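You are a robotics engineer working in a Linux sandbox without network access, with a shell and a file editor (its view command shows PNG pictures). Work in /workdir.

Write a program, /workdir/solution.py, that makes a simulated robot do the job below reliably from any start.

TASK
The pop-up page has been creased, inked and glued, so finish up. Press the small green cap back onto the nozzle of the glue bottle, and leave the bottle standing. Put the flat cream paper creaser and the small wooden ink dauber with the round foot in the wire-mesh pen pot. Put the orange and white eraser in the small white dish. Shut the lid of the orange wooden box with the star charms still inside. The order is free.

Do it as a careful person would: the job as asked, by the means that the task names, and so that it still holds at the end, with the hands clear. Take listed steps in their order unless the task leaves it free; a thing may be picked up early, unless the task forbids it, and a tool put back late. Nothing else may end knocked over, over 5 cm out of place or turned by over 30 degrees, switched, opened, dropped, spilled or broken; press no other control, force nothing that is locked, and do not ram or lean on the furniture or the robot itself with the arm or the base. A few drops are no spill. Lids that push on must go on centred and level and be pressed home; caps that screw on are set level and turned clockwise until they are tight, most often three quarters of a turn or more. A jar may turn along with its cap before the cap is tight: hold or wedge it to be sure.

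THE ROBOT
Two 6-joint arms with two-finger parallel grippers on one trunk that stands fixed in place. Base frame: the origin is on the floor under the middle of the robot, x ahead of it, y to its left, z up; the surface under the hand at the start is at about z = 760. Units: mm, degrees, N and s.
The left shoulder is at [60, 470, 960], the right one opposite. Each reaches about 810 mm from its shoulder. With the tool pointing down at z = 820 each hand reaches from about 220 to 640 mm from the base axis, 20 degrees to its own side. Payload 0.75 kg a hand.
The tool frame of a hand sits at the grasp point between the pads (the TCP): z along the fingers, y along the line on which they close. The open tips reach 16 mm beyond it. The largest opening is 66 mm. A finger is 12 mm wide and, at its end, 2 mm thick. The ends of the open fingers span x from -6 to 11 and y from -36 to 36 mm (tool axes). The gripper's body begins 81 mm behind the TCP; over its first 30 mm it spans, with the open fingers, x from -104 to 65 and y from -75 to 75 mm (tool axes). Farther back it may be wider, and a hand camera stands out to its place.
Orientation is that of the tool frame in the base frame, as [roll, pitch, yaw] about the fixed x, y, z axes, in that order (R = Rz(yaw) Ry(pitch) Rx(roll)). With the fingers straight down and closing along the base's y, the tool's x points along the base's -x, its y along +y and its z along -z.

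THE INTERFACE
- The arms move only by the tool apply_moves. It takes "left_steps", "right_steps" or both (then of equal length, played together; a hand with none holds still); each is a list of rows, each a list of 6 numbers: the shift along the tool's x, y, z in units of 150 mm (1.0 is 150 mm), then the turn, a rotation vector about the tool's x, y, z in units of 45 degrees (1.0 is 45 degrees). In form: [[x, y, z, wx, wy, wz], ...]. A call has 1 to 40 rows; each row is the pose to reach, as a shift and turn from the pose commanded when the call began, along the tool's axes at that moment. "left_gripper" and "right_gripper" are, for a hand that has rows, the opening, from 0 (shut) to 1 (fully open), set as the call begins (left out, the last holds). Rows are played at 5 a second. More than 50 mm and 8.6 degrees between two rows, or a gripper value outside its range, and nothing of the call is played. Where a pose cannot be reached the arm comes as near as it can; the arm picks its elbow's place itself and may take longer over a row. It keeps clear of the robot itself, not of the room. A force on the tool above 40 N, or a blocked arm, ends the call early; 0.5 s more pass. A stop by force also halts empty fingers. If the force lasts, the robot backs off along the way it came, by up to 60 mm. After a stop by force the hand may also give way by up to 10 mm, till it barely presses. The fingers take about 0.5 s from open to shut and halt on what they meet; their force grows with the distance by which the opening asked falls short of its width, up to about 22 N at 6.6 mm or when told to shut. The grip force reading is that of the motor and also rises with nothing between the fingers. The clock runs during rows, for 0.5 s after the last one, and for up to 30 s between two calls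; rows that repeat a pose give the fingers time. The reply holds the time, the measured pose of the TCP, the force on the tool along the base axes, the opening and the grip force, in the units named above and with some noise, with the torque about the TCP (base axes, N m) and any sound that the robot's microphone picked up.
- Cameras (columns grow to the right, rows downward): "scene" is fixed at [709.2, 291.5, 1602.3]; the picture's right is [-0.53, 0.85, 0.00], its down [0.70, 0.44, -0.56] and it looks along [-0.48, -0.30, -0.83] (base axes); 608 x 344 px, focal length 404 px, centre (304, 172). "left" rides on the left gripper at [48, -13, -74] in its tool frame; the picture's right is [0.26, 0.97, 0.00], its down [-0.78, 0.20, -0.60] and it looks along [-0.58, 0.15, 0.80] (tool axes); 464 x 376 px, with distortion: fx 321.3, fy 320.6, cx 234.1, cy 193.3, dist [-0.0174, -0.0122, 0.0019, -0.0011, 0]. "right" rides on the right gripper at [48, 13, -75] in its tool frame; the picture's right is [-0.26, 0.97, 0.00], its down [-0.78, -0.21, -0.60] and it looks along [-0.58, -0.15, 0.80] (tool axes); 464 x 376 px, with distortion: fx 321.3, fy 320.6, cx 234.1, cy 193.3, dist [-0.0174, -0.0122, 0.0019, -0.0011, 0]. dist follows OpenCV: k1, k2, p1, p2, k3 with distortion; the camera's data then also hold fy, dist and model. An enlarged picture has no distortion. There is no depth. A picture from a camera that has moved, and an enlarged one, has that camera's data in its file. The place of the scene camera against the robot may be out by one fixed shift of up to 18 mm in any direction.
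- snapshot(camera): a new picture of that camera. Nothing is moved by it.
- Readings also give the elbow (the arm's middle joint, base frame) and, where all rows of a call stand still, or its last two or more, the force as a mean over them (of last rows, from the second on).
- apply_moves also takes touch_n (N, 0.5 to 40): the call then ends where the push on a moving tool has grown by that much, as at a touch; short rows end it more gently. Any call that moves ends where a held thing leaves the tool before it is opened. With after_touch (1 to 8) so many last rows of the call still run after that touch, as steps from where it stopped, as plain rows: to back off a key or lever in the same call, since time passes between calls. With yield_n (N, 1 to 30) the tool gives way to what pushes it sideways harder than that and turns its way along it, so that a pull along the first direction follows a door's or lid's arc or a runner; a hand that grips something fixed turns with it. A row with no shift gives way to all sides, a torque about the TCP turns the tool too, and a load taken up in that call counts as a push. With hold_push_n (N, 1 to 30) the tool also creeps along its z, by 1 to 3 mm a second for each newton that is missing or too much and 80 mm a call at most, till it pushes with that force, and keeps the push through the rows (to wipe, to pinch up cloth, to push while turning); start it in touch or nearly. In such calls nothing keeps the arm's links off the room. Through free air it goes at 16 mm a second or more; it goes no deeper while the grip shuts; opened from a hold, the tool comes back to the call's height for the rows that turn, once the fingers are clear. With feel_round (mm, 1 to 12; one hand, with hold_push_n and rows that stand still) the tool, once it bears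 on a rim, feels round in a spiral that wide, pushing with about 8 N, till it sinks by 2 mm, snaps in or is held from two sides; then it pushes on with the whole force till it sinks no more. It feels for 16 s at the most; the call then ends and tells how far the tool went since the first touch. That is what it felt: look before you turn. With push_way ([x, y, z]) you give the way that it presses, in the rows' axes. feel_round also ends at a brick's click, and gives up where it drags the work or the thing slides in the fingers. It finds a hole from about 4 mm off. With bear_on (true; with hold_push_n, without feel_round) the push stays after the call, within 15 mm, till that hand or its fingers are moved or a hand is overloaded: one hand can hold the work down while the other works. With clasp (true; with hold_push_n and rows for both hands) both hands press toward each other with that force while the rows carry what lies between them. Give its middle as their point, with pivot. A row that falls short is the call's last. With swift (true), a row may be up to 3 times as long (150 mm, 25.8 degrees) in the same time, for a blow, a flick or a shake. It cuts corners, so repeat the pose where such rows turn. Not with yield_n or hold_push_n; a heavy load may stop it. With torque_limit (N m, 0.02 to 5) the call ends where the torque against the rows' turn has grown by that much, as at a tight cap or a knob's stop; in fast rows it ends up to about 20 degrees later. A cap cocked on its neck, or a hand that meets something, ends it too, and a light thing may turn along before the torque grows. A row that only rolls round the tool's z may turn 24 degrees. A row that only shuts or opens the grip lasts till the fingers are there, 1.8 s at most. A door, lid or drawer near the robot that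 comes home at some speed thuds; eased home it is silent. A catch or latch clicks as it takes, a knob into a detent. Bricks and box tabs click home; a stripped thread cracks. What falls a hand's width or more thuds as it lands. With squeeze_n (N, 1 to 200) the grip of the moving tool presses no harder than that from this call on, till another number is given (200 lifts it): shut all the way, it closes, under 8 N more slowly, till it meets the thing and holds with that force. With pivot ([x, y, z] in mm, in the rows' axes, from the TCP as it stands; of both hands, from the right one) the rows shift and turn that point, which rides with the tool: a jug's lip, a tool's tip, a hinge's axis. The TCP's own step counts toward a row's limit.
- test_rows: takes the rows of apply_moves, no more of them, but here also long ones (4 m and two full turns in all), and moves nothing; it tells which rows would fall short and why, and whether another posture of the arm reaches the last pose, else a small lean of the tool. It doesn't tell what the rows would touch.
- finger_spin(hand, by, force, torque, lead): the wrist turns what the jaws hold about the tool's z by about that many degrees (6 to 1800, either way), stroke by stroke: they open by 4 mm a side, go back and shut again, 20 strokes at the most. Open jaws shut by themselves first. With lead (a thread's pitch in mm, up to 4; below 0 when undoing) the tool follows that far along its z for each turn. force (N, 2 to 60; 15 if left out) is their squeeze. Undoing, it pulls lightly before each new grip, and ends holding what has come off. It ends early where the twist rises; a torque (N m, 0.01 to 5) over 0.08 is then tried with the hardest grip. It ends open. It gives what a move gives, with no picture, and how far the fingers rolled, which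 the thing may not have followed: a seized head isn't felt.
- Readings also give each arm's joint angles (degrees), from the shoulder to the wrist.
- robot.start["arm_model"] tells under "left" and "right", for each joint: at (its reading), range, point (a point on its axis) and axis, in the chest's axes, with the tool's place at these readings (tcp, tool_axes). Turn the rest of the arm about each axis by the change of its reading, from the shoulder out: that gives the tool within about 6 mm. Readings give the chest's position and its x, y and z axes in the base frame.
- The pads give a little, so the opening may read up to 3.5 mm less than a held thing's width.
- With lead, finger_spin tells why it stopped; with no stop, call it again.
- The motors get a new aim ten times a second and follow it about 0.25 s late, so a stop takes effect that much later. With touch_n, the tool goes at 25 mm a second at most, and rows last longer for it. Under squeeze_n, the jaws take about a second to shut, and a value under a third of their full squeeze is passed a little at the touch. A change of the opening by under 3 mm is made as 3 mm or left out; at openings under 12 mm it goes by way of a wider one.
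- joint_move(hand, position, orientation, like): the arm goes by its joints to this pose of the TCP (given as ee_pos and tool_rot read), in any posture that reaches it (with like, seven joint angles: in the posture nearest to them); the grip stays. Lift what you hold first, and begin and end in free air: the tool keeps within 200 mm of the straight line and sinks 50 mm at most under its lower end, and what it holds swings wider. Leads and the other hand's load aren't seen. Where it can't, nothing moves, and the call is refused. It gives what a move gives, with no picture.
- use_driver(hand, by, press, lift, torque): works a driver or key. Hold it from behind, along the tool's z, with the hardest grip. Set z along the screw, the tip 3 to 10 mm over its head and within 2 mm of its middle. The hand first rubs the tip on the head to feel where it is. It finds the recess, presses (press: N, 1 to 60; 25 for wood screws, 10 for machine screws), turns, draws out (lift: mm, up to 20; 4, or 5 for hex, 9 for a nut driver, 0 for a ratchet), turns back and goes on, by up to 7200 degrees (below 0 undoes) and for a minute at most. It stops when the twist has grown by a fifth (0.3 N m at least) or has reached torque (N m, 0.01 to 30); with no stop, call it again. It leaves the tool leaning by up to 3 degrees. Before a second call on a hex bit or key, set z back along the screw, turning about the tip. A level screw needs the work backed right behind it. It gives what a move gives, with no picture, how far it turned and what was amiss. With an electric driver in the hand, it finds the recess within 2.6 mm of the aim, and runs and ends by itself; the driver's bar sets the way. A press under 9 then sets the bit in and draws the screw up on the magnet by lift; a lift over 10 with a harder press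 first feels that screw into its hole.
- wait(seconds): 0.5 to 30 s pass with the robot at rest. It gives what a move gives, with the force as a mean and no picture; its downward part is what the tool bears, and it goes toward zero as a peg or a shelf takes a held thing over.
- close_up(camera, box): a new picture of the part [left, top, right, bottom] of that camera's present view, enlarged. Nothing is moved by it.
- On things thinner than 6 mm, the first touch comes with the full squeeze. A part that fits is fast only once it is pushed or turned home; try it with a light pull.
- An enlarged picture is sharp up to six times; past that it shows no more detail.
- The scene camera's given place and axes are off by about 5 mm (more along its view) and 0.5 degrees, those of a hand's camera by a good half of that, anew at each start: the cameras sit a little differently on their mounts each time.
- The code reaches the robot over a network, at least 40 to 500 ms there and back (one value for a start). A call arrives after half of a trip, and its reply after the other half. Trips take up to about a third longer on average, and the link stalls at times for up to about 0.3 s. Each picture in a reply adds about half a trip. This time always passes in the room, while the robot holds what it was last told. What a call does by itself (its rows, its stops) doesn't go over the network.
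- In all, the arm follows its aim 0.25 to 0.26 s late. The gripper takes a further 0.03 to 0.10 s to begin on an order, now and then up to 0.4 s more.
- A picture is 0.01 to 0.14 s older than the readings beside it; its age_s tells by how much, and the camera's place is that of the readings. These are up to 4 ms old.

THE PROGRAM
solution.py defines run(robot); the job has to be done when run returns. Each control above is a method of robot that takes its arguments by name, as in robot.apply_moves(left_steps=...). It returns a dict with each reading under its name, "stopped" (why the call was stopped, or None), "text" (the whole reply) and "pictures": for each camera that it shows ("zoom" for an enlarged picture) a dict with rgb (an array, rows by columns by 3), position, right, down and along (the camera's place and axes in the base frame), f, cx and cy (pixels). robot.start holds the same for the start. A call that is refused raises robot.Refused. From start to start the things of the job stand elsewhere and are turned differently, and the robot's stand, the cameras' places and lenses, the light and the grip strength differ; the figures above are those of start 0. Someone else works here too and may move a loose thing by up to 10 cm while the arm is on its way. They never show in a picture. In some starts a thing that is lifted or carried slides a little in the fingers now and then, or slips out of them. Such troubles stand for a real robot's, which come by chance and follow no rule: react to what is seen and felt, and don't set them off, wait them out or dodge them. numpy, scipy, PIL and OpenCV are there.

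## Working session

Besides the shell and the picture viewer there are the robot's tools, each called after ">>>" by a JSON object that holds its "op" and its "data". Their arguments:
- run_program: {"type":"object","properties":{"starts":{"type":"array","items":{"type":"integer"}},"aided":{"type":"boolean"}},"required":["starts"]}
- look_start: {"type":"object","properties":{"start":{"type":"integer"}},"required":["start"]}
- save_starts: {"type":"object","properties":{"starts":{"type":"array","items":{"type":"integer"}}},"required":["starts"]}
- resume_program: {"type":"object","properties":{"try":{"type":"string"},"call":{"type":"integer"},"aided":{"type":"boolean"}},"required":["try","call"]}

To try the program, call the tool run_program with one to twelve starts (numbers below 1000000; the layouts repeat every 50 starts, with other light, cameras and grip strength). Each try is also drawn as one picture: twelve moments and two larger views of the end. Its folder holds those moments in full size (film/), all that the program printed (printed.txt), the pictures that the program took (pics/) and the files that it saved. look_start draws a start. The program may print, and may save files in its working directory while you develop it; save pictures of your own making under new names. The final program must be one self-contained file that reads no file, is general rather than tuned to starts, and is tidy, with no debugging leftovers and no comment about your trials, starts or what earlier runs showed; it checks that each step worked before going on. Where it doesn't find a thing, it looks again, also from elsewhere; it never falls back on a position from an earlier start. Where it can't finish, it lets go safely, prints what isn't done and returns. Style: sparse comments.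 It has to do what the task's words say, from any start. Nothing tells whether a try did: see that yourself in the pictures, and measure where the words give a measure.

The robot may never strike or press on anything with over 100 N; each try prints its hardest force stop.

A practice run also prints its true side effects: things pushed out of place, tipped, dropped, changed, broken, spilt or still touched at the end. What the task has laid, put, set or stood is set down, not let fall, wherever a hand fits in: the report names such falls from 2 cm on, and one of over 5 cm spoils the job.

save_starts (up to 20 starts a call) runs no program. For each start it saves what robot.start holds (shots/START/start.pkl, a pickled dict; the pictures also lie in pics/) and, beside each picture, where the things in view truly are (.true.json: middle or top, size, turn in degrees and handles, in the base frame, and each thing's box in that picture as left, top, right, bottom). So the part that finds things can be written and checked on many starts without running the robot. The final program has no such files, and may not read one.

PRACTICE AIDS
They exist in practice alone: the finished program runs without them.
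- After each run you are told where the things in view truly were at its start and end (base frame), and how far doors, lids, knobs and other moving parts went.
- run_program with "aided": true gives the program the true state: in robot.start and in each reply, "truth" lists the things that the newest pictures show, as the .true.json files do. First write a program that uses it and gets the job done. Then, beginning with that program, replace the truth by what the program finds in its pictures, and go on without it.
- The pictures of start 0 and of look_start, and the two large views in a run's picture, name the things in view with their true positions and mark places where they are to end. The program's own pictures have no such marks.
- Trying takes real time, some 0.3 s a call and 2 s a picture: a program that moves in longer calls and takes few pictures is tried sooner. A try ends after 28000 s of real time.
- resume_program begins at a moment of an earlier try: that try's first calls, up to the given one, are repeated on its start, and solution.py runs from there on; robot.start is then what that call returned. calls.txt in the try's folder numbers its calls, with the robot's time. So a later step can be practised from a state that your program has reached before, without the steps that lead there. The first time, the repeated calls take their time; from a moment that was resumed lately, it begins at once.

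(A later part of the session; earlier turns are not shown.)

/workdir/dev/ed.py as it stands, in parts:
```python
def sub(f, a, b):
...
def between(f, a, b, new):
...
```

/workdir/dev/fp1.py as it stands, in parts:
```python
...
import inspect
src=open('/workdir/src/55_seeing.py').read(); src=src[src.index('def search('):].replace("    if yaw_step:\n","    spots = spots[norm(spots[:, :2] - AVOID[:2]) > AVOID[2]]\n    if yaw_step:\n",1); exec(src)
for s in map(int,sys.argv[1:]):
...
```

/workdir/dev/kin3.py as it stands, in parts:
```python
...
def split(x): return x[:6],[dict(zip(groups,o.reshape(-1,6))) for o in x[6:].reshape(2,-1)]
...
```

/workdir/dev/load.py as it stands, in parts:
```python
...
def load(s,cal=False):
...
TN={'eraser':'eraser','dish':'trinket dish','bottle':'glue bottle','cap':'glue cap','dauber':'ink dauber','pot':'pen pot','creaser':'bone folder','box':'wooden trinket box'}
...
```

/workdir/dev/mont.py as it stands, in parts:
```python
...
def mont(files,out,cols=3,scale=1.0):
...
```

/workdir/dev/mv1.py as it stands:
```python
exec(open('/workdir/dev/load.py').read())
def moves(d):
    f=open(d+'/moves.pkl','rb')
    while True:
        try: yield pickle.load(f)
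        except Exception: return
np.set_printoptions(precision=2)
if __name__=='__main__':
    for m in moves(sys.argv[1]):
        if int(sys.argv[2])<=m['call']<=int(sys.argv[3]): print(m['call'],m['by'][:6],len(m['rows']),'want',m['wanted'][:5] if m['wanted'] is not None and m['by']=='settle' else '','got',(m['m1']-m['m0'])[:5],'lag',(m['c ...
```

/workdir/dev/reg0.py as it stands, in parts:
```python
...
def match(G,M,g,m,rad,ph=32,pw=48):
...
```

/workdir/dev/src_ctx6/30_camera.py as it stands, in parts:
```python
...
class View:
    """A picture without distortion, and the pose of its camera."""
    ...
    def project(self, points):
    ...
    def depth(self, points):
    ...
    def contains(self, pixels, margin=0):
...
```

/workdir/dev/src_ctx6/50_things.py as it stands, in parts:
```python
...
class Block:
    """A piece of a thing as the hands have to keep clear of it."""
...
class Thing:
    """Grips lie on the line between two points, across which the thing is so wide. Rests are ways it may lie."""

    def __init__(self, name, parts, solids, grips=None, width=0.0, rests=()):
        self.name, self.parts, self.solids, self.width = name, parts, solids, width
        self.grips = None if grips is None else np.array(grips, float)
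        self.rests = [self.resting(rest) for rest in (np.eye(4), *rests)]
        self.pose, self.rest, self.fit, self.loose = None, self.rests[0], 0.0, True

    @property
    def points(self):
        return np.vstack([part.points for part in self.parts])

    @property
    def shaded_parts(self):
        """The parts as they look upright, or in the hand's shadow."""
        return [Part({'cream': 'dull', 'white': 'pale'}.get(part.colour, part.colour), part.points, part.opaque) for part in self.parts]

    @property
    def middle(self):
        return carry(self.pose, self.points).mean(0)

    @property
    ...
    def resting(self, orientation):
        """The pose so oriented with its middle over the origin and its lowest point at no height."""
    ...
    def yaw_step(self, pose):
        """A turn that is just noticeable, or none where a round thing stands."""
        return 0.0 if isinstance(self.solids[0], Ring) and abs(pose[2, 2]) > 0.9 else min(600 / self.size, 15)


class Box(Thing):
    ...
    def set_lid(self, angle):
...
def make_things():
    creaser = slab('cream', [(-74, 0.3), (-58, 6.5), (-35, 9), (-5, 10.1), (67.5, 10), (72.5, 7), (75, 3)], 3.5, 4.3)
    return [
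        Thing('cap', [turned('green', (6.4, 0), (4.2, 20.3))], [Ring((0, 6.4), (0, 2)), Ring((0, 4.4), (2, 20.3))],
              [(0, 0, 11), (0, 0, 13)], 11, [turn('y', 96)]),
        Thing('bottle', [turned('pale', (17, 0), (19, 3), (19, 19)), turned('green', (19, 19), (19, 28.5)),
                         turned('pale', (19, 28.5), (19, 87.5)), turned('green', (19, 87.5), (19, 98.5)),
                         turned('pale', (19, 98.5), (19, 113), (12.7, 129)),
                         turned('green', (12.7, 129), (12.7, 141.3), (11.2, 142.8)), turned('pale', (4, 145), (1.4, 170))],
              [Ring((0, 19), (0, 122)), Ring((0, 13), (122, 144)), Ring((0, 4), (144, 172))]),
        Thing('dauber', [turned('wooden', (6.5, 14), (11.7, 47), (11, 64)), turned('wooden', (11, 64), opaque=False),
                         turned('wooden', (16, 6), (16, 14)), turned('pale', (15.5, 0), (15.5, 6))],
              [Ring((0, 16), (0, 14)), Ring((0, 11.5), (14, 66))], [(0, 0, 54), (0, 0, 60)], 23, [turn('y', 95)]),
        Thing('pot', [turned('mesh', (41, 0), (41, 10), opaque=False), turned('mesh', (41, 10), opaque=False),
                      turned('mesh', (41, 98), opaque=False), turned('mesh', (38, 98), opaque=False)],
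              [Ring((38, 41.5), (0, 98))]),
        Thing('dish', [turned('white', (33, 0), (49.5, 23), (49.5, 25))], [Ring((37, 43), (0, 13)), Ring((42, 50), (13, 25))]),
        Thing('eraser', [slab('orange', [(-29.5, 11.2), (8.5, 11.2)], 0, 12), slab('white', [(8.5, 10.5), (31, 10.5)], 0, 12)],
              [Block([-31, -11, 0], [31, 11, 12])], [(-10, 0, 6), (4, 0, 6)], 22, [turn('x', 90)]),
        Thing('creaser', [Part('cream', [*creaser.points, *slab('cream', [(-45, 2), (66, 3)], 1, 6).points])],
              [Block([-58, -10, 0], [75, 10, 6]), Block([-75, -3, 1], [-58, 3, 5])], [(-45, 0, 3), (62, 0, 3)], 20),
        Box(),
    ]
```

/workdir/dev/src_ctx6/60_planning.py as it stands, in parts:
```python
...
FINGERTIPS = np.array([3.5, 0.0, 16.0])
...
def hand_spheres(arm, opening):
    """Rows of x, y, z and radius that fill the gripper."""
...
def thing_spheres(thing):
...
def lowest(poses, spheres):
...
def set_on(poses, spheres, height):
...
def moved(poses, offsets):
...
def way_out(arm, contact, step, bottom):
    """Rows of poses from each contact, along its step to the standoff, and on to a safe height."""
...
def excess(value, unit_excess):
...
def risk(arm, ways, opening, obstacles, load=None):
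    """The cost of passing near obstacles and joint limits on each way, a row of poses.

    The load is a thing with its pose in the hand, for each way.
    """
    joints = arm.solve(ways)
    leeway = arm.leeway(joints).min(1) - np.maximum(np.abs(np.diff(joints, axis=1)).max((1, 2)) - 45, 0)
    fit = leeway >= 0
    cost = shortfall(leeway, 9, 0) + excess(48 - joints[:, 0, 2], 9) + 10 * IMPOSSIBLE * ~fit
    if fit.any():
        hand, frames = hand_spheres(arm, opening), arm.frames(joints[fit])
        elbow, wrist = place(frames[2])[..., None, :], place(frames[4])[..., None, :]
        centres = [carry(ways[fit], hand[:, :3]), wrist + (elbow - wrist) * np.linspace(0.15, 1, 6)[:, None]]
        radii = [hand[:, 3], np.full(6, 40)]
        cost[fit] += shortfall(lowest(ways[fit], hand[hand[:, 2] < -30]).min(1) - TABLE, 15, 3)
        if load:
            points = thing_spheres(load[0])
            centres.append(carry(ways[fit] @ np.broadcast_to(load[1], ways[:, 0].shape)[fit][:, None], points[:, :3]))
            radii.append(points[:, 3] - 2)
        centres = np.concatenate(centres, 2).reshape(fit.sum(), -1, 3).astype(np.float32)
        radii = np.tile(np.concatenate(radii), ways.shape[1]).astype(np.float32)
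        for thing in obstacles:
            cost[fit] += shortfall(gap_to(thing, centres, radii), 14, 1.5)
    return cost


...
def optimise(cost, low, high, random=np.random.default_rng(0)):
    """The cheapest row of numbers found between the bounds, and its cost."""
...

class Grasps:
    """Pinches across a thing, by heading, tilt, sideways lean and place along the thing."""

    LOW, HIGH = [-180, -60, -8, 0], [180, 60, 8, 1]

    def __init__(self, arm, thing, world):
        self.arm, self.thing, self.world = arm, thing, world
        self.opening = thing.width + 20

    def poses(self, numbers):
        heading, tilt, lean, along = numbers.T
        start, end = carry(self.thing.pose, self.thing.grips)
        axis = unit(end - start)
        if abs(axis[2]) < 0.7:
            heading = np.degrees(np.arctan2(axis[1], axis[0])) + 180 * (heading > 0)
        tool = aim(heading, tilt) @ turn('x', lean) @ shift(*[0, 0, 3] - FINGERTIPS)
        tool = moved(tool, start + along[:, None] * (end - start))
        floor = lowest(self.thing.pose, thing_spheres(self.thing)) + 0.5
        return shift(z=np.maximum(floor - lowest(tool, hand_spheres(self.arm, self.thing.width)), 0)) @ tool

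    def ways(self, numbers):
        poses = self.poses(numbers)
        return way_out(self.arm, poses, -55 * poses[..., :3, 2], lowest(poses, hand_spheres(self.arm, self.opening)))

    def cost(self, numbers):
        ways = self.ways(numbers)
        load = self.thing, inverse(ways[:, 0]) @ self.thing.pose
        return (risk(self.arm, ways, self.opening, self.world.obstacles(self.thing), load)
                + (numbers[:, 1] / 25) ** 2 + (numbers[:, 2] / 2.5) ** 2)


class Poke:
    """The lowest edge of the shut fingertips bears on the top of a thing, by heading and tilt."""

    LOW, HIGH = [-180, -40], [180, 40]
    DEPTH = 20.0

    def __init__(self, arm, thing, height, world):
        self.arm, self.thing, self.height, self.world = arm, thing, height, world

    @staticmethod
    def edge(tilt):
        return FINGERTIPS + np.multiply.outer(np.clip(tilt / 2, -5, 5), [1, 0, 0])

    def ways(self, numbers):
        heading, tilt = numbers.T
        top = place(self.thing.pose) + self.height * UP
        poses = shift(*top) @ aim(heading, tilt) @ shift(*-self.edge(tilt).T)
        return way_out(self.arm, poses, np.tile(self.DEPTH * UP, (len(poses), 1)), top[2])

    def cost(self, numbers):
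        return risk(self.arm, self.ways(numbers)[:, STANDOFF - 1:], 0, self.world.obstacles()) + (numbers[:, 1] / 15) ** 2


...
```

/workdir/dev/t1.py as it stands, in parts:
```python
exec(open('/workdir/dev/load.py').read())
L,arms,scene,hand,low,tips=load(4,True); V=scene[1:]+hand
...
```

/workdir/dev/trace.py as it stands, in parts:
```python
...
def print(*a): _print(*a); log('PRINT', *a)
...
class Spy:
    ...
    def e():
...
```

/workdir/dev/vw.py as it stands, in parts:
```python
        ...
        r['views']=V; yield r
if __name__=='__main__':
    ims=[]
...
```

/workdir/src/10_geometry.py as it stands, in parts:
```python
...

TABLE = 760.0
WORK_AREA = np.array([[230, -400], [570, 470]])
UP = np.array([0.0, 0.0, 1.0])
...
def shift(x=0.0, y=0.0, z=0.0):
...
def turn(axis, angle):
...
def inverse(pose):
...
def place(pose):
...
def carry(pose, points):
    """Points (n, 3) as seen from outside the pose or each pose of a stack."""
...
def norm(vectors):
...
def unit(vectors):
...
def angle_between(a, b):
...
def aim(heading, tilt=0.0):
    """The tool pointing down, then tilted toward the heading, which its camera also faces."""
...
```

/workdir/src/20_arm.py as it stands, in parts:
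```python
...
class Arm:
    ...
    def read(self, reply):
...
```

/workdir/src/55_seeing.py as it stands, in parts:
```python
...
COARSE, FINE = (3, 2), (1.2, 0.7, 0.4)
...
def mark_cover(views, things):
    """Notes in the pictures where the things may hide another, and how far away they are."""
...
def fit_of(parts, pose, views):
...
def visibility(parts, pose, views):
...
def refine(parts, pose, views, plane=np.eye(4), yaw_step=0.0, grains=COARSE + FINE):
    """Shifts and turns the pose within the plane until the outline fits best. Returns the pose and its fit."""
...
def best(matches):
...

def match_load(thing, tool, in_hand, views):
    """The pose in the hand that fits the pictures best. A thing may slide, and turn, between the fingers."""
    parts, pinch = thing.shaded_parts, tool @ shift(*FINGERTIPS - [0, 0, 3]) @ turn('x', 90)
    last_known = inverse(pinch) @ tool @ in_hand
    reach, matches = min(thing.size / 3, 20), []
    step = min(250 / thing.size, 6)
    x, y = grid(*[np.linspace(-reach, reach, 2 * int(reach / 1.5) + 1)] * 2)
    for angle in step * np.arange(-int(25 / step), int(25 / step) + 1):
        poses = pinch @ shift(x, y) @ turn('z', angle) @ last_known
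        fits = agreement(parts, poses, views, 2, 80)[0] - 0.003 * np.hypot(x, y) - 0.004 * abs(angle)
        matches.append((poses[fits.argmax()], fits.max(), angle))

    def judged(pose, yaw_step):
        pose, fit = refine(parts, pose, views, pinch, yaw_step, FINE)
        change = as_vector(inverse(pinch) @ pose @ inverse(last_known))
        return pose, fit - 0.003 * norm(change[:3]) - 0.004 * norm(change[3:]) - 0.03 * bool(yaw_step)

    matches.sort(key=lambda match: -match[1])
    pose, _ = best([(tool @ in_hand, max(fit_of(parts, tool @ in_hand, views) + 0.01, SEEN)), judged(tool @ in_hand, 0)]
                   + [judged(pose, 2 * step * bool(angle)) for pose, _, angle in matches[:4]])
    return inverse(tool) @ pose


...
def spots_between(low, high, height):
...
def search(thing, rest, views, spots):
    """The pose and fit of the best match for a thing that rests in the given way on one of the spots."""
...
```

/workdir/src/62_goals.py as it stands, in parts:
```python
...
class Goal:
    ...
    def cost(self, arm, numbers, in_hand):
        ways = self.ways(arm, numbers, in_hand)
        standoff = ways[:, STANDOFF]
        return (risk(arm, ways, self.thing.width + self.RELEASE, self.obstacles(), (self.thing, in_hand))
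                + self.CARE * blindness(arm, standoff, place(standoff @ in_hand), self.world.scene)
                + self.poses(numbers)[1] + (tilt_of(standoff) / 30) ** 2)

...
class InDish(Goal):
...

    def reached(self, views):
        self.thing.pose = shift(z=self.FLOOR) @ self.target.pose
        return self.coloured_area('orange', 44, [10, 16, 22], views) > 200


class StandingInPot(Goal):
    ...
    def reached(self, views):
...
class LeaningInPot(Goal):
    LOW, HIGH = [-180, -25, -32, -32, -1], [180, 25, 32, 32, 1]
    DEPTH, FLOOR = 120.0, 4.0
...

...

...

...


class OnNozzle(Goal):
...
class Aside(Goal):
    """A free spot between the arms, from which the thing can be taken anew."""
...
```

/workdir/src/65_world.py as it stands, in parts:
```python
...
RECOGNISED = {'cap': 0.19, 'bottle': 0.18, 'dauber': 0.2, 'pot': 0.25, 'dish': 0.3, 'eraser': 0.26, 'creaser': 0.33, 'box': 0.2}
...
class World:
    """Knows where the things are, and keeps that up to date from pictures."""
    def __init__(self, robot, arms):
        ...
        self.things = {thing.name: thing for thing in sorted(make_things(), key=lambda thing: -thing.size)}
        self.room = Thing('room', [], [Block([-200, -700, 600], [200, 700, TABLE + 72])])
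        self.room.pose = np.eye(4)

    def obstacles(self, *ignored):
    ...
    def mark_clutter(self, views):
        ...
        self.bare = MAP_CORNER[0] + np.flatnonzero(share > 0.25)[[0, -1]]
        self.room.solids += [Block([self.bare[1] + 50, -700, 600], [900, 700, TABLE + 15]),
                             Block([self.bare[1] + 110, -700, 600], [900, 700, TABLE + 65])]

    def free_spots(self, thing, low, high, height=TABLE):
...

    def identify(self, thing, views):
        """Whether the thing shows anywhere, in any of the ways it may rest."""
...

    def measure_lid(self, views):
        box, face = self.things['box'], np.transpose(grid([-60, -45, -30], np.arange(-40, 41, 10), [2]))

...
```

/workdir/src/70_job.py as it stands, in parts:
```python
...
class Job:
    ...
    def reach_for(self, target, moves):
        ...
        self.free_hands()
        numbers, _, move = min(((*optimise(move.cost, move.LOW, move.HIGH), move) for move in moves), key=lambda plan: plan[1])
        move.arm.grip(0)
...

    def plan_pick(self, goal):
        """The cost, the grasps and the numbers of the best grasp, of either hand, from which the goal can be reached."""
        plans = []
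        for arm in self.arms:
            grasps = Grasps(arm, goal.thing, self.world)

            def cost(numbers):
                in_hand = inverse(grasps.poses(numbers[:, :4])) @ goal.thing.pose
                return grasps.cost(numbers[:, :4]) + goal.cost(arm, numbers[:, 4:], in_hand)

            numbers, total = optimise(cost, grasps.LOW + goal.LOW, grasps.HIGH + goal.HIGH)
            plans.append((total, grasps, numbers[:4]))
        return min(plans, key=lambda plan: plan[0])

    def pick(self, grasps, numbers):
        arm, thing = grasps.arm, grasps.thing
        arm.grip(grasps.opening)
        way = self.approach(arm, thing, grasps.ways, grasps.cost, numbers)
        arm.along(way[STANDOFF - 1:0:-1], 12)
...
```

View /workdir/dev/m.png

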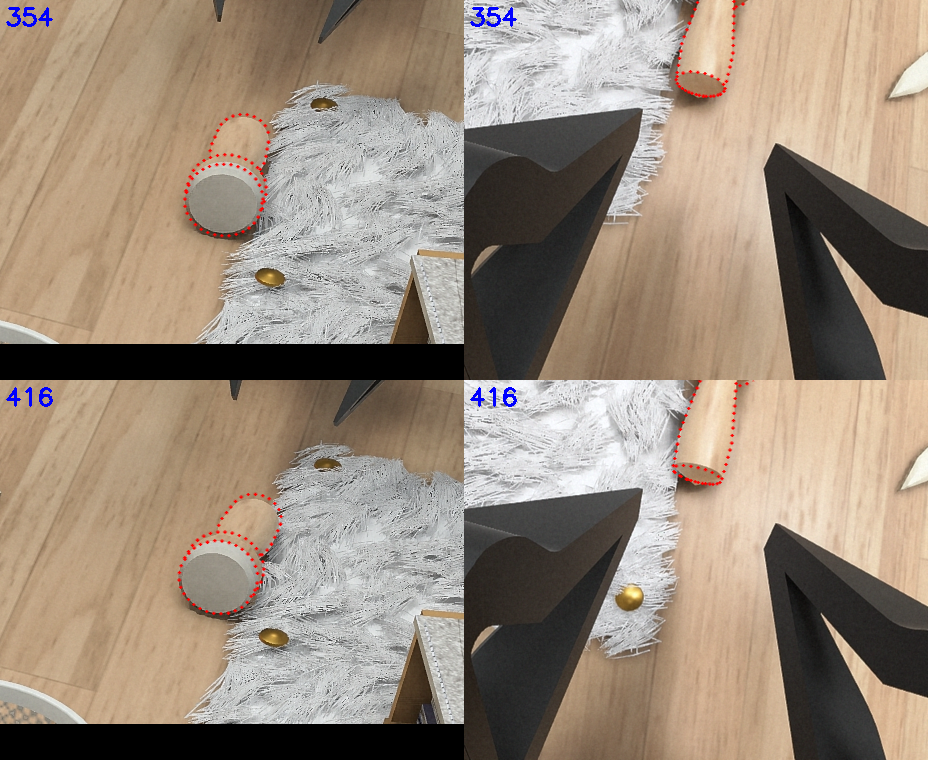

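```bash
cd /workdir && export OMP_NUM_THREADS=1 && sed -n '/identify creaser True \[267/,/missed/p' runs/024_start5/trace.txt | head -12 | cut -c1-170; python3 dev/mv1.py runs/024_start5 424 434 | cut -c1-150; echo; grep -h -B3 "STOP.* w 0.0" runs/02[1-4]*/trace.txt | grep -v "grip 0.* w 0.0\|PRINT\|DROP" | grep -A2 "grip 0\|picked\|approach" | grep "STOP\|grip 0\|held" | cut -c1-110 | head -40; for d in runs/023* runs/024*; do echo -n "$(grep -h calibrated $d/trace.txt | sed 's/.*bare \[\([0-9 ]*\)\].*/\1/') box $(grep -h 'identify box' $d/trace.txt | head -1 | sed 's/.*True \[ *\([0-9.]*\).*/\1/'); "; done
```

```text
identify creaser True [267.8 159.4 763.5] y-136 t0 0.73  true [270.0, 156.0, 763.0] y-136.0 t180 @415
plan creaser LeaningInPot 9.1 left [180.  -25.3   0.    0. ]
#416 grip 40 t761 left tip [ 234.4  469.4 1065.1] F [ 2.2 -1.6  0.5] w 39.5
   include 31 [-0.1  0.   0.1]
   track creaser True [0.2 0.  0. ] fit 0.71/0.73 call 420 [267.9 159.4 763.5] y-136 t0 true [270.0, 156.0, 763.0] y-136.0 t180 @420
   include 24 [ 0.1 -0.1  0. ]
   track creaser True [-0.1 -0.1  0. ] fit 0.56/0.73 call 424 [267.8 159.3 763.5] y-136 t0 true [270.0, 156.0, 763.0] y-136.0 t180 @424
   approach [180.  -25.3   0.    0. ] cost 2.2 q [-35. -51. 104. -35.  47. -53.] tilt 25
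   MOVED bone folder [270.0, 156.0, 763.0] @433 [264.0, 156.0, 782.0] t93 @434
#434 grip 0 t784 left tip [295.9 189.5 763.6] F [-1.5  4.7 15.9] w 5.0
   MOVED bone folder [264.0, 156.0, 782.0] @434 [253.0, 158.0, 763.0] t180 @435
#435 grip 40 t785 left tip [299.7 186.3 764.2] F [ 3.4 -0.6 10.2] w 39.1
425 follow 1 want  got [-0.09 -0.06 -0.26  0.55 -0.32] lag [ 0.25 -2.12 -0.56 -0.09  0.02]
426 follow 6 want  got [-2.48  5.11  1.88 -4.12 -6.44] lag [-0.32 -0.06 -0.02  0.06 -0.33]
427 follow 5 want  got [-0.66  1.09  0.15 -0.64 -1.6 ] lag [-0.37  0.28  0.05 -0.36 -0.33]
428 settle 2 want [-0.43  0.    0.    0.26 -0.13] got [-0.01  0.02 -0.02  0.03  0.03] lag [-0.79  0.25  0.07  0.28 -0.49]
429 settle 2 want [-0.41  0.    0.    0.23 -0.14] got [-0.07 -0.02 -0.01  0.14 -0.03] lag [-0.87  0.27  0.08  0.37 -0.59]
430 settle 2 want [-0.4   0.    0.    0.22 -0.13] got [-0.05  0.   -0.05  0.15 -0.01] lag [-0.87  0.26  0.14  0.44 -0.72]
431 settle 2 want [-0.34  0.    0.    0.16  0.  ] got [ 0.01 -0.04  0.05 -0.06 -0.05] lag [-0.88  0.3   0.09  0.67 -0.62]
432 settle 2 want [-0.34  0.    0.    0.18  0.  ] got [-0.2  -0.02 -0.11  0.55  0.03] lag [-0.67  0.32  0.2   0.18 -0.66]
433 settle 2 want [-0.39  0.    0.    0.22 -0.14] got [-0.05 -0.03  0.05  0.03 -0.14] lag [-0.86  0.35  0.15  0.37 -0.66]
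434 grip 5 want  got [-0.51 -0.09  0.19  0.27  0.09] lag [-0.35  0.43 -0.04  0.1  -0.76]

#275 grip 0 t444 left tip [464.7 245.4 817.1] F [12.7 -7.7 -0.5] w 21.2
   call 278 apply_moves stopped in row 8 (left hand): the held thing left the tool; the commanded pose is now 
#278 STOP t452 left tip [ 378.4   98.  1008.3] F [ 6.9 -8.4  6.1] w 0.0
#288 grip 0 t461 left tip [352.9 186.9 760. ] F [-0.7 -2.2 10.8] w 19.0
   call 289 apply_moves stopped in row 8 (left hand): the held thing left the tool; the commanded pose is now 
#289 STOP t464 left tip [354.7 187.7 864.1] F [-1.3  1.4 -0.4] w 0.0
#464 grip 0 t822 left tip [346.  279.6 763.4] F [ 3.8 -5.  10.6] w 14.8
   call 465 apply_moves stopped in row 3 (left hand): the held thing left the tool; the commanded pose is now 
#465 STOP t824 left tip [361.3 272.7 798.4] F [ 4.1 -2.4  1.7] w 0.0
#309 grip 0 t519 left tip [448.3 306.  815.8] F [-6.3  1.2  4.6] w 21.6
   call 310 apply_moves stopped in row 6 (left hand): the held thing left the tool; the commanded pose is now 
#310 STOP t521 left tip [452.9 307.6 888.1] F [ 3.2 -1.3  1.2] w 0.0
232 487 box 446.; 233 488 box 444.7; 240 495 box 451.6; 233 490 box 447.2; 232 490 box 442.1; 236 494 box 450.2; 233 489 box 442.6; 237 495 box 451.2; 239 496 box 450.6; 230 486 box 442.; 290 545 box 500.7; 232 488 box 441.8; 229 487 box 443.5; 226 481 box 441.7; 240 495 box 451.7; 233 487 box 447.1; 
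```

```bash
cd /workdir && python3 - <<'E'
import re,glob
rows=[]
for f in sorted(glob.glob('runs/02[1-4]*/trace.txt')):
    L=open(f).read().split('\n'); cur=None
    for l in L:
        if l.startswith('plan '): cur=l if l.startswith('plan creaser') else None
        m=re.match(r'#\d+ grip 0 .*tip \[(.*?)\] F \[(.*?)\] w (.*)',l)
        if m and cur:
            u=[float(x) for x in re.search(r'\[(.*)\]',cur).group(1).split()]
            rows.append((abs(u[1]),'%s t%+3.0f l%+2.0f a%.1f z%.1f F%2.0f w%s'%(f[6:8]+'/'+f[14:-10].rjust(2),u[1],u[2],u[3],float(m.group(1).split()[2])-760,float(m.group(2).split()[2]),m.group(3)))); cur=None
rows.sort()
for i in range(0,len(rows),3): print(' | '.join(r[1].ljust(42) for r in rows[i:i+3]))
E
```

```text
24/27 t -1 l+1 a0.9 z12.9 F10 w18.9        | 23/21 t -1 l-1 a0.9 z0.0 F11 w19.0         | 24/ 1 t -2 l+3 a0.8 z2.2 F 2 w18.8        
22/16 t -3 l+1 a0.8 z0.9 F 9 w19.2         | 23/21 t -5 l-2 a0.7 z0.7 F10 w19.0         | 22/21 t -5 l+0 a0.8 z-0.2 F 9 w19.0       
24/ 0 t +6 l-2 a0.9 z1.7 F 5 w19.1         | 22/19 t-10 l-1 a0.1 z1.1 F 8 w18.1         | 21/10 t+11 l-1 a0.7 z1.4 F 8 w18.7        
24/29 t+11 l+1 a0.9 z1.5 F 8 w18.8         | 22/14 t+12 l+2 a0.7 z2.0 F 4 w18.9         | 23/23 t-13 l+0 a0.8 z1.4 F 9 w18.8        
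23/22 t-15 l-1 a0.9 z2.0 F 8 w18.9         | 24/ 2 t-15 l-0 a0.8 z2.2 F 5 w18.9         | 21/ 8 t-15 l+0 a0.8 z1.4 F 7 w18.8        
24/ 3 t-16 l+0 a0.9 z2.3 F 7 w19.0         | 22/15 t-16 l+1 a0.9 z2.5 F 8 w18.8         | 24/ 3 t+17 l-0 a0.7 z2.0 F 8 w19.0        
23/27 t-18 l-0 a1.0 z1.2 F 7 w18.9         | 24/27 t-19 l-0 a1.0 z1.8 F 9 w18.9         | 21/ 7 t+21 l-1 a0.9 z3.0 F 9 w19.0        
22/17 t+24 l+0 a0.8 z3.3 F13 w18.9         | 24/ 5 t-25 l+0 a0.9 z3.2 F 8 w19.0         | 24/ 5 t-25 l+0 a0.0 z3.6 F16 w5.0         
24/ 2 t+26 l+0 a0.7 z2.4 F 4 w18.9         | 21/13 t+27 l-1 a0.7 z2.9 F 7 w18.7         | 24/ 0 t-27 l-0 a0.1 z3.4 F12 w15.8        
23/28 t+27 l+0 a0.8 z3.2 F 6 w18.9         | 21/ 9 t+27 l+1 a0.7 z2.5 F 8 w18.9         | 24/ 0 t-28 l-0 a0.0 z3.4 F11 w14.8        
23/24 t-28 l+0 a0.7 z3.5 F12 w18.8         | 23/25 t+28 l+0 a0.1 z2.7 F 7 w15.8         | 24/ 4 t-29 l-1 a1.0 z3.2 F13 w19.0        
21/11 t-29 l+1 a1.0 z3.6 F 9 w19.0         | 22/20 t-30 l-0 a0.8 z3.3 F 7 w19.0         | 24/ 1 t+32 l-0 a0.8 z4.2 F23 w18.8        
24/29 t+32 l-0 a0.7 z3.2 F 7 w18.8         | 23/26 t-33 l+0 a1.0 z3.8 F14 w18.9         | 22/18 t-33 l-0 a0.9 z3.3 F 7 w18.9        
24/ 4 t-33 l-0 a0.9 z3.4 F11 w19.0         | 21/13 t-34 l-1 a0.7 z2.7 F 4 w18.7         | 23/21 t-36 l-0 a0.0 z4.0 F 2 w37.0        
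21/12 t-37 l-1 a1.0 z4.7 F12 w18.9        
```

```bash
cd /workdir && python3 - <<'E'
import cv2,numpy as np
a=cv2.imread('runs/024_start5/film/11_872s.png'); print(a.shape)
b=cv2.imread('start0/pics/000_scene.png'); print(b.shape)
a=cv2.resize(a,(900,int(900*a.shape[0]/a.shape[1]))); b=cv2.resize(b,(900,int(900*b.shape[0]/b.shape[1])))
cv2.imwrite('dev/m.png',np.vstack([a,b]))
E
```

```text
(400, 640, 3)
(344, 608, 3)
```

View /workdir/dev/m.png

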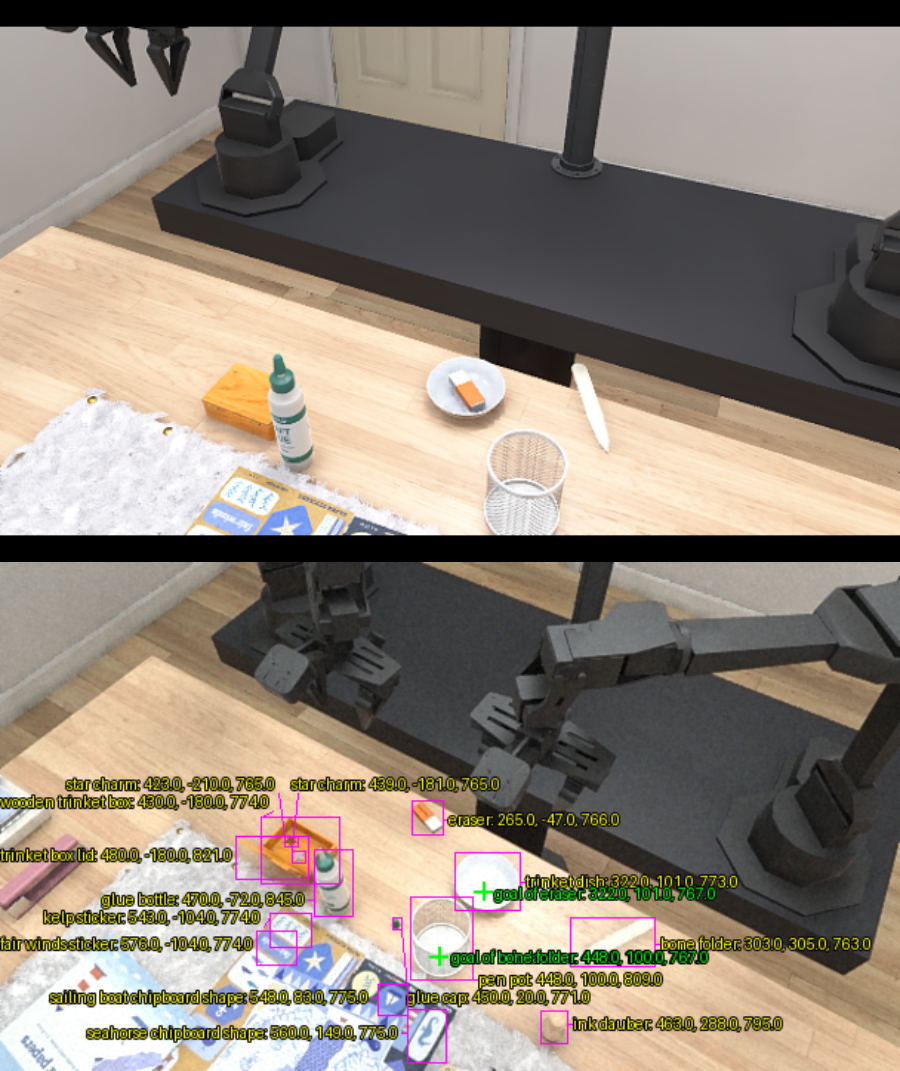

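```bash
cd /workdir && python3 - <<'E'
import json,numpy as np,cv2
c=json.load(open('start0/pics/000_scene.json')); print({k:v for k,v in c.items() if k in('position','f','cx','cy')})
R=np.array([c['right'],c['down'],c['along']]).T; p=np.array(c['position'])
def ray(u,v): u=u*608/900; v=(v-562)*608/900; return R@np.array([(u-c['cx'])/c['f'],(v-c['cy'])/c['f'],1])
for top,bot in (((848,938),(836,975)),((212,638),(220,668))):
  for z in (820,830,840):
    d=ray(*top); P=p+d*(z-p[2])/d[2]; e=ray(*bot); t=(P[:2]-p[:2])@e[:2]/(e[:2]@e[:2]); print(z,P.round(),(p+e*t).round())
E
```

```text
{'position': [709.2, 291.5, 1602.3], 'f': 403.8, 'cx': 304.0, 'cy': 172.0}
820 [139. 588. 820.] [154. 613. 745.]
830 [146. 584. 830.] [161. 609. 756.]
840 [153. 580. 840.] [168. 605. 767.]
820 [ 146. -617.  820.] [ 153. -621.  746.]
830 [ 153. -605.  830.] [ 160. -609.  757.]
840 [ 160. -594.  840.] [ 167. -598.  768.]
```

```bash
cd /workdir && python3 - <<'E'
exec(open('dev/ed.py').read())
sub('50_things.py', "[(-45, 0, 3), (62, 0, 3)], 20)", "[(-10, 0, 3), (62, 0, 3)], 20)")
between('62_goals.py', "    LOW, HIGH = [-180, -25, -32, -32, -1]", "    def reached(self, views):\n        \"\"\"Seen from above", '''    LOW, HIGH = [-180, -25, -32, -32], [180, 25, 32, 32]
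    DEPTH, FLOOR = 120.0, 4.0
    VIEW = 70, 160, 0

    def direction(self, poses):
        return poses[..., :3, 0]

    def poses(self, numbers):
        yaw, lean, x, y = numbers.T
        poses = shift(x, y) @ shift(*place(self.target.pose)) @ turn('z', yaw) @ turn('y', lean - 90) @ shift(75, 0, -3)
        return set_on(poses, thing_spheres(self.thing), self.target.pose[2, 3] + self.FLOOR + 3), 0.0

''')
sub('65_world.py', "Block([-200, -700, 600], [200, 700, TABLE + 72])", "Block([-200, -700, 600], [182, 700, TABLE + 72])")
sub('65_world.py', "Block([self.bare[1] + 50, -700, 600], [900, 700, TABLE + 15])", "Block([self.bare[1] + 6, -700, 600], [900, 700, MAT - 2])")
sub('10_geometry.py', "TABLE = 760.0\n", "TABLE, MAT = 760.0, 774.0\n")
sub('60_planning.py', "    The load is a thing with its pose in the hand, for each way.\n", "    The load is a thing, its pose in the hand for each way, and how deep it may seem to touch.\n")
sub('60_planning.py', "radii.append(points[:, 3] - 2)", "radii.append(points[:, 3] - load[2])")
sub('62_goals.py', "self.obstacles(), (self.thing, in_hand))", "self.obstacles(), (self.thing, in_hand, 2))")
between('60_planning.py', "class Grasps:", "class Poke:", '''class Grasps:
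    """Pinches across a thing, by heading, tilt, sideways lean and place along the thing."""

    LOW, HIGH = [-180, -60, -1, 0], [180, 60, 1, 1]

    def __init__(self, arm, thing, world, play):
        self.arm, self.thing, self.world, self.opening = arm, thing, world, thing.width + play
        self.ends = carry(thing.pose, thing.grips)
        self.axis = unit(self.ends[1] - self.ends[0])
        self.lying = abs(self.axis[2]) < 0.7
        self.lean = 32 if self.lying and thing.is_round else 8

    def poses(self, numbers):
        """The poses, and how far they had to be raised to keep the fingers off the ground."""
        heading, tilt, lean, along = numbers.T
        if self.lying:
            heading = np.degrees(np.arctan2(self.axis[1], self.axis[0])) + 180 * (heading > 0)
        tool = aim(heading) @ turn('x', self.lean * lean) @ turn('y', -tilt) @ shift(*[0, 0, 3] - FINGERTIPS)
        tool = moved(tool, self.ends[0] + along[:, None] * (self.ends[1] - self.ends[0]))
        ground = lowest(self.thing.pose, thing_spheres(self.thing)) + 0.5
        raised = np.maximum(ground - lowest(tool, hand_spheres(self.arm, self.opening)), 0)
        return shift(z=raised) @ tool, raised

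    def ways(self, numbers):
        poses = self.poses(numbers)[0]
        return way_out(self.arm, poses, -55 * poses[..., :3, 2], lowest(poses, hand_spheres(self.arm, self.opening)))

    def cost(self, numbers):
        ways = self.ways(numbers)
        load = self.thing, inverse(ways[:, 0]) @ self.thing.pose, 7
        return (risk(self.arm, ways, self.opening, self.world.obstacles(self.thing), load) + (numbers[:, 1] / 25) ** 2
                + 10 * numbers[:, 2] ** 2 + excess(self.poses(numbers)[1] - 2, 0.7) + excess(self.thing.width + 20 - self.opening, 4))


''')
sub('50_things.py', """    @property
    def middle(self):""", """    @property
    def is_round(self):
        return isinstance(self.solids[0], Ring)

    @property
    def middle(self):""")
sub('50_things.py', "0.0 if isinstance(self.solids[0], Ring) and abs", "0.0 if self.is_round and abs")
between('70_job.py', "    def plan_pick(", "    def pick(", '''    def plan_pick(self, goal):
        """The cost, the grasps and the numbers of the best grasp, of either hand, from which the goal can be reached."""

        def plan(arm, play):
            def cost(numbers):
                in_hand = inverse(grasps.poses(numbers[:, :4])[0]) @ goal.thing.pose
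                return grasps.cost(numbers[:, :4]) + goal.cost(arm, numbers[:, 4:], in_hand)

            grasps = Grasps(arm, goal.thing, self.world, play)
            numbers, total = optimise(cost, grasps.LOW + goal.LOW, grasps.HIGH + goal.HIGH)
            return total, grasps, numbers[:4]

        plans = [plan(arm, 20) for arm in self.arms]
        if cheapest(plans)[0] > 20:
            plans += [plan(arm, 9) for arm in self.arms]
        return cheapest(plans)

''')
sub('70_job.py', "numbers, _, move = min(((*optimise(move.cost, move.LOW, move.HIGH), move) for move in moves), key=lambda plan: plan[1])",
    "_, numbers, move = cheapest((*optimise(move.cost, move.LOW, move.HIGH)[::-1], move) for move in moves)")
sub('60_planning.py', "class Grasps:", '''def cheapest(plans):
    return min(plans, key=lambda plan: plan[0])


class Grasps:''')
between('65_world.py', "    def identify(", "    def measure_lid", '''    def surfaces(self, thing):
        """All spots on which a thing may have come down."""
        near, far = self.bare
        spots = [self.free_spots(thing, (near - 10, -580), (far + 10, 580)), spots_between((far, -580), (far + 140, 580), MAT)]
        for other, reach, height in ((self.things['dish'], 24, 5), (self.things['box'], 44, 35)):
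            if other.pose is not None:
                spots.append(spots_between(place(other.pose) - reach, place(other.pose) + reach, TABLE + height))
        return np.vstack(spots)

    def identify(self, thing, views):
        """Whether the thing shows anywhere, in any of the ways it may rest."""
        mark_cover(views, self.obstacles(thing))
        fallen = thing.fit and thing.grips is not None
        spots = self.surfaces(thing) if fallen else self.free_spots(thing, *WORK_AREA)
        pose, fit, rest = best((*search(thing, rest, views, spots), rest) for rest in thing.rests)
        if fit < RECOGNISED[thing.name]:
            return False
        if fallen and not thing.is_round:
            pose, fit = best([(pose, fit + 0.05), match_leaning(thing, pose, views)])
        thing.pose, thing.rest, thing.fit, thing.loose = pose, rest, fit, True
        if isinstance(thing, Box):
            self.measure_lid(views)
        return True

''')
sub('55_seeing.py', "def match_load(", '''def match_leaning(thing, pose, views):
    """Refines the pose of a long thing that may lie with one end on something."""
    for grains in (COARSE, COARSE, COARSE + FINE):
        upright = turn('z', np.degrees(np.arctan2(pose[1, 0], pose[0, 0]))) @ turn('x', 90)
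        for plane in (upright, np.eye(4)):
            pose, fit = refine(thing.parts, pose, views, plane, thing.yaw_step(pose), grains)
    return shift(z=max(TABLE - lowest(pose, thing_spheres(thing)), 0)) @ pose, fit


def match_load(''')
E
cat > dev/lost.py <<'E'
# python dev/lost.py files...: identify() and planning on saved surveys after drops
exec(open('/workdir/dev/load.py').read())
ARMS=load(4,True)[1]; SC=load(4,True)[2][0].camera
def world(f):
    R=pickle.load(open(f,'rb')); V=[]
    for d in R['views']:
        v=View.__new__(View); v.__dict__.update(d); v.camera=types.SimpleNamespace(wood=d['wood']); v.levels={}; v.cover=None; V.append(v)
    W=World.__new__(World); W.things={t.name:t for t in make_things()}; W.bare=R['bare']; W.scene=SC
    W.room=Thing('room',[],[Block([-200,-700,600],[182,700,832]),Block([W.bare[1]+6,-700,600],[900,700,MAT-2]),Block([W.bare[1]+110,-700,600],[900,700,TABLE+65])]); W.room.pose=np.eye(4)
    for n,(p,fit) in R['poses'].items(): W.things[n].pose,W.things[n].fit=p,fit
    W.things['box'].set_lid(R['lid']); return R,W,V
if __name__=='__main__':
  for f in sys.argv[1:]:
    R,W,V=world(f); t=W.things[R['name']]; t.pose=None; t0=time.time(); ok=W.identify(t,V); T=R['truth'][TN[t.name]]; dt=time.time()-t0
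    P=t.points; mid=carry(t.pose,(P.min(0)+P.max(0))[None]/2)[0] if ok else None
    sp=W.surfaces(t); sp=sp[norm(sp[:,:2]-T['centre'][:2])>max(t.size*0.75,40)]
    fp=best(search(t,r,V,sp) for r in t.rests)
    o='%s %s %s t%.0f %.2f true %s t%s | false %.2f %s %.0fs'%(f[14:].replace('lost_','')[:-4],ok,mid,angle_between(t.pose[:3,2],UP) if ok else 0,t.fit,T['centre'],T['tilt'],fp[1],place(fp[0]).round() if fp[1] else '',dt)
    if ok:
        J=Job.__new__(Job); J.arms=ARMS; J.world=W; J.things=W.things
        goal={'cap':lambda:OnNozzle(t,W.things['bottle'],W),'eraser':lambda:InDish(t,W.things['dish'],W),'dauber':lambda:StandingInPot(t,W.things['pot'],W),'creaser':lambda:LeaningInPot(t,W.things['pot'],W)}[t.name]()
        c,g,u=J.plan_pick(goal)
        if c>=100: c,g,u=J.plan_pick(Aside(t,W)); o+=' aside'
        o+=' cost %.0f o%.0f %s'%(c,g.opening-t.width,u*[1,1,g.lean,1])
    print(o,flush=True)
E
export OMP_NUM_THREADS=1 OPENBLAS_NUM_THREADS=1; (python3 dev/lost.py runs/024_*/lost_dauber.pkl runs/024_start{27,5,1}/lost_creaser.pkl > /tmp/a.txt 2>&1 &) ; python3 dev/lost.py runs/024_*/lost_cap.pkl runs/024_start{5,4,0}/lost_eraser.pkl > /tmp/b.txt 2>&1; sleep 100; cat /tmp/a.txt /tmp/b.txt; ls runs/024_start3/
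```

```text
0/dauber True [398.1 212.6 774.4] t95 0.44 true [389.0, 215.0, 774.0] t96 | false 0.15 [482. 551. 760.] 10s cost 33 o20 [75.  54.4  4.7  1. ]
1/dauber True [442.3 429.8 774.4] t95 0.41 true [448.0, 425.0, 774.0] t96 | false 0.15 [438. 453. 777.] 10s aside cost 6 o20 [-38.1 -32.2   1.5   0.3]
2/dauber True [410.3 434.1 774.4] t95 0.39 true [405.0, 434.0, 774.0] t96 | false 0.14 [ 480. -554.  760.] 10s aside cost 7 o20 [-123.1  -30.4   -1.1    0.5]
27/dauber False None t0 0.37 true [522.0, -100.0, 787.0] t95 | false 0.15 [461. 540. 760.] 11s
29/dauber True [363.5 408.3 774.4] t95 0.37 true [369.0, 408.0, 774.0] t96 | false 0.15 [ 220. -410.  760.] 11s cost 49 o9 [161.   56.9  16.3   0.2]
5/dauber False None t0 0.37 true [194.0, 21.0, 60.0] t96 | false 0.15 [235. 268. 777.] 11s
27/creaser True [444.5 114.4 763.5] t0 0.53 true [442.0, 123.0, 770.0] t6 | false 0.16 [504. -11. 774.] 9s aside cost 123 o20 [172.5   4.4  -0.3   0.8]
5/creaser True [267.8 159.4 763.5] t0 0.78 true [270.0, 156.0, 763.0] t180 | false 0.14 [500.  61. 774.] 9s cost 5 o20 [-118.    -2.7    0.7    0.6]
1/creaser True [362.6 480.  763.5] t0 0.76 true [369.0, 478.0, 763.0] t0 | false 0.18 [497. 357. 760.] 7s cost 7 o20 [180.   28.1   0.1   0.9]
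0/cap True [ 330.  -150.9  765.5] t96 0.62 true [324.0, -147.0, 766.0] t96 | false 0.09 [ 613. -118.  774.] 3s cost 6 o20 [-175.9  -39.3    0.     1. ]
1/cap True [425.6  38.  765.5] t96 0.65 true [429.0, 36.0, 766.0] t96 | false 0.11 [ 600. -118.  781.] 3s cost 9 o20 [-179.7   -6.    -1.3    0.3]
2/cap True [499.2 -40.  770.1] t0 0.64 true [493.0, -39.0, 771.0] t0 | false 0.14 [541. -96. 774.] 3s cost 1 o20 [ 2.4 22.6 -0.2  0.6]
27/cap True [408.9 -85.7 770.1] t0 0.70 true [410.0, -81.0, 771.0] t0 | false 0.09 [ 600. -228.  781.] 4s cost 1 o20 [ 5.1 12.9  0.2  0.1]
29/cap True [478.7   5.2 765.5] t96 0.69 true [481.0, 3.0, 766.0] t96 | false 0.11 [ 603. -118.  781.] 3s cost 20 o20 [180.    6.  -15.1   0.7]
3/cap True [415.3 -44.6 765.5] t96 0.61 true [421.0, -50.0, 766.0] t96 | false 0.09 [ 599. -162.  781.] 3s cost 20 o20 [26.2 -5.3  9.3  0.1]
4/cap True [446.2 -44.6 770.1] t0 0.47 true [440.0, -44.0, 771.0] t0 | false 0.08 [ 613. -152.  781.] 4s cost 0 o20 [79.6  8.7  0.   0.5]
5/cap True [455.9 -69.9 770.1] t0 0.67 true [455.0, -76.0, 771.0] t0 | false 0.15 [ 484. -130.  774.] 4s cost 1 o20 [-21.   14.8   0.5   0.5]
5/eraser True [411.8 -13.3 766. ] t0 0.50 true [411.0, -19.0, 766.0] t180 | false 0.19 [ 398. -244.  771.] 5s cost 6 o20 [80.  11.5  0.   1. ]
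4/eraser True [339.8 -78.  766. ] t0 0.51 true [333.0, -77.0, 766.0] t0 | false 0.17 [ 473. -211.  771.] 5s cost 4 o20 [-141.4    3.4   -0.1    0.5]
0/eraser True [273.1 -39.4 766. ] t0 0.52 true [266.0, -37.0, 766.0] t0 | false 0.26 [ 415. -166.  771.] 5s cost 4 o20 [167.4   5.4  -0.    1. ]
calls.txt
film
film.png
lost_cap.pkl
lost_creaser.pkl
lost_eraser.pkl
moves.pkl
pics
printed.txt
solution.py
trace.txt
views.pkl
```

```bash
cd /workdir && export OMP_NUM_THREADS=1 && cat > dev/lost2.py <<'E'
exec(open('/workdir/dev/lost.py').read().split("if __name__")[0]); from mont import mont
ims=[]
for f in sys.argv[1:]:
    R,W,V=world(f); t=W.things[R['name']]; T=np.array(R['truth'][TN[t.name]]['centre'])+[0,-4.5,0]
    near=sorted([v for v in V if v.contains(v.project(T),15) and v.depth(T)>0],key=lambda v:v.depth(T)/v.f)[:5]
    for v in near:
        u=v.project(T); r=90*v.f/v.depth(T); M=np.array([[150/r,0,150-u[0]*150/r],[0,150/r,150-u[1]*150/r]])
        ims.append(cv2.warpAffine(np.ascontiguousarray(v.rgb[...,::-1]),M,(300,300),flags=cv2.INTER_CUBIC))
    ims+=[np.zeros((300,300,3),np.uint8)]*(5-len(near))
mont(ims,'dev/m.png',5,0.7)
E
python3 dev/lost2.py runs/024_start27/lost_dauber.pkl runs/024_start27/lost_creaser.pkl
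```

```text
(no output)
```

View /workdir/dev/m.png

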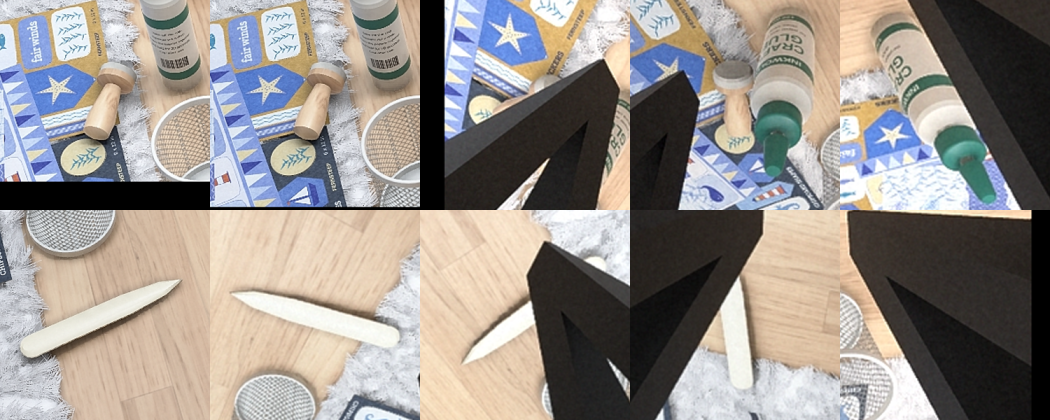

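```bash
cd /workdir && export OMP_NUM_THREADS=1 && cat > /tmp/t.py <<'E'
exec(open('/workdir/dev/lost.py').read().split("if __name__")[0])
R,W,V=world('runs/024_start27/lost_dauber.pkl'); t=W.things['dauber']; t.pose=None; mark_cover(V,W.obstacles(t))
for z in (770,772,774,776):
    p,f=search(t,t.rests[1],V,spots_between((510,-116),(535,-92),z)); print(z,f,None if p is None else carry(p,np.array([[0,0,32.]])))
print([ (round(fit_of(t.parts,p,[v]),2),round(visibility(t.parts,p,[v]),2)) for v in V if visibility(t.parts,p,[v])>0.1])
R,W,V=world('runs/024_start27/lost_creaser.pkl'); t=W.things['creaser']; t.pose=None; W.identify(t,V); p0=t.pose
p,f=match_leaning(t,p0,V); print(f,place(p),angle_between(p[:3,2],UP), fit_of(t.parts,p0,V))
for pitch in (-8,-6,-4,4,6):
    rest=t.resting(turn('y',pitch)); p,f=search(t,rest,V,spots_between((420,90),(470,140),760)); print(pitch,f,place(p))
E
python3 /tmp/t.py
```

```text
770 0.2749333966768158 [[ 520.1 -109.   784.4]]
772 0.34649575700208946 [[ 519.6 -107.7  786.4]]
774 0.3310064534903987 [[ 519.2 -106.7  788.4]]
776 0.22787081420688482 [[ 518.6 -105.1  790.4]]
[(np.float64(0.36), np.float64(1.0)), (np.float64(0.35), np.float64(1.0)), (np.float64(0.12), np.float64(0.79)), (np.float64(0.11), np.float64(0.7)), (np.float64(0.01), np.float64(0.39)), (np.float64(0.14), np.float64(0.74)), (np.float64(0.07), np.float64(0.71)), (np.float64(0.04), np.float64(0.5))]
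0.5326573490286219 [443.3 115.1 761.4] 0.2013422818791103 0.48446801479921
-8 0.6246196954098358 [443.3 118.7 769.4]
-6 0.7111866397034273 [443.  117.7 766.8]
-4 0.607714592534163 [443.3 116.6 764.2]
4 0.4736376310372418 [445.8 117.2 765.2]
6 0.4538001527406778 [446.7 118.8 767.8]
```

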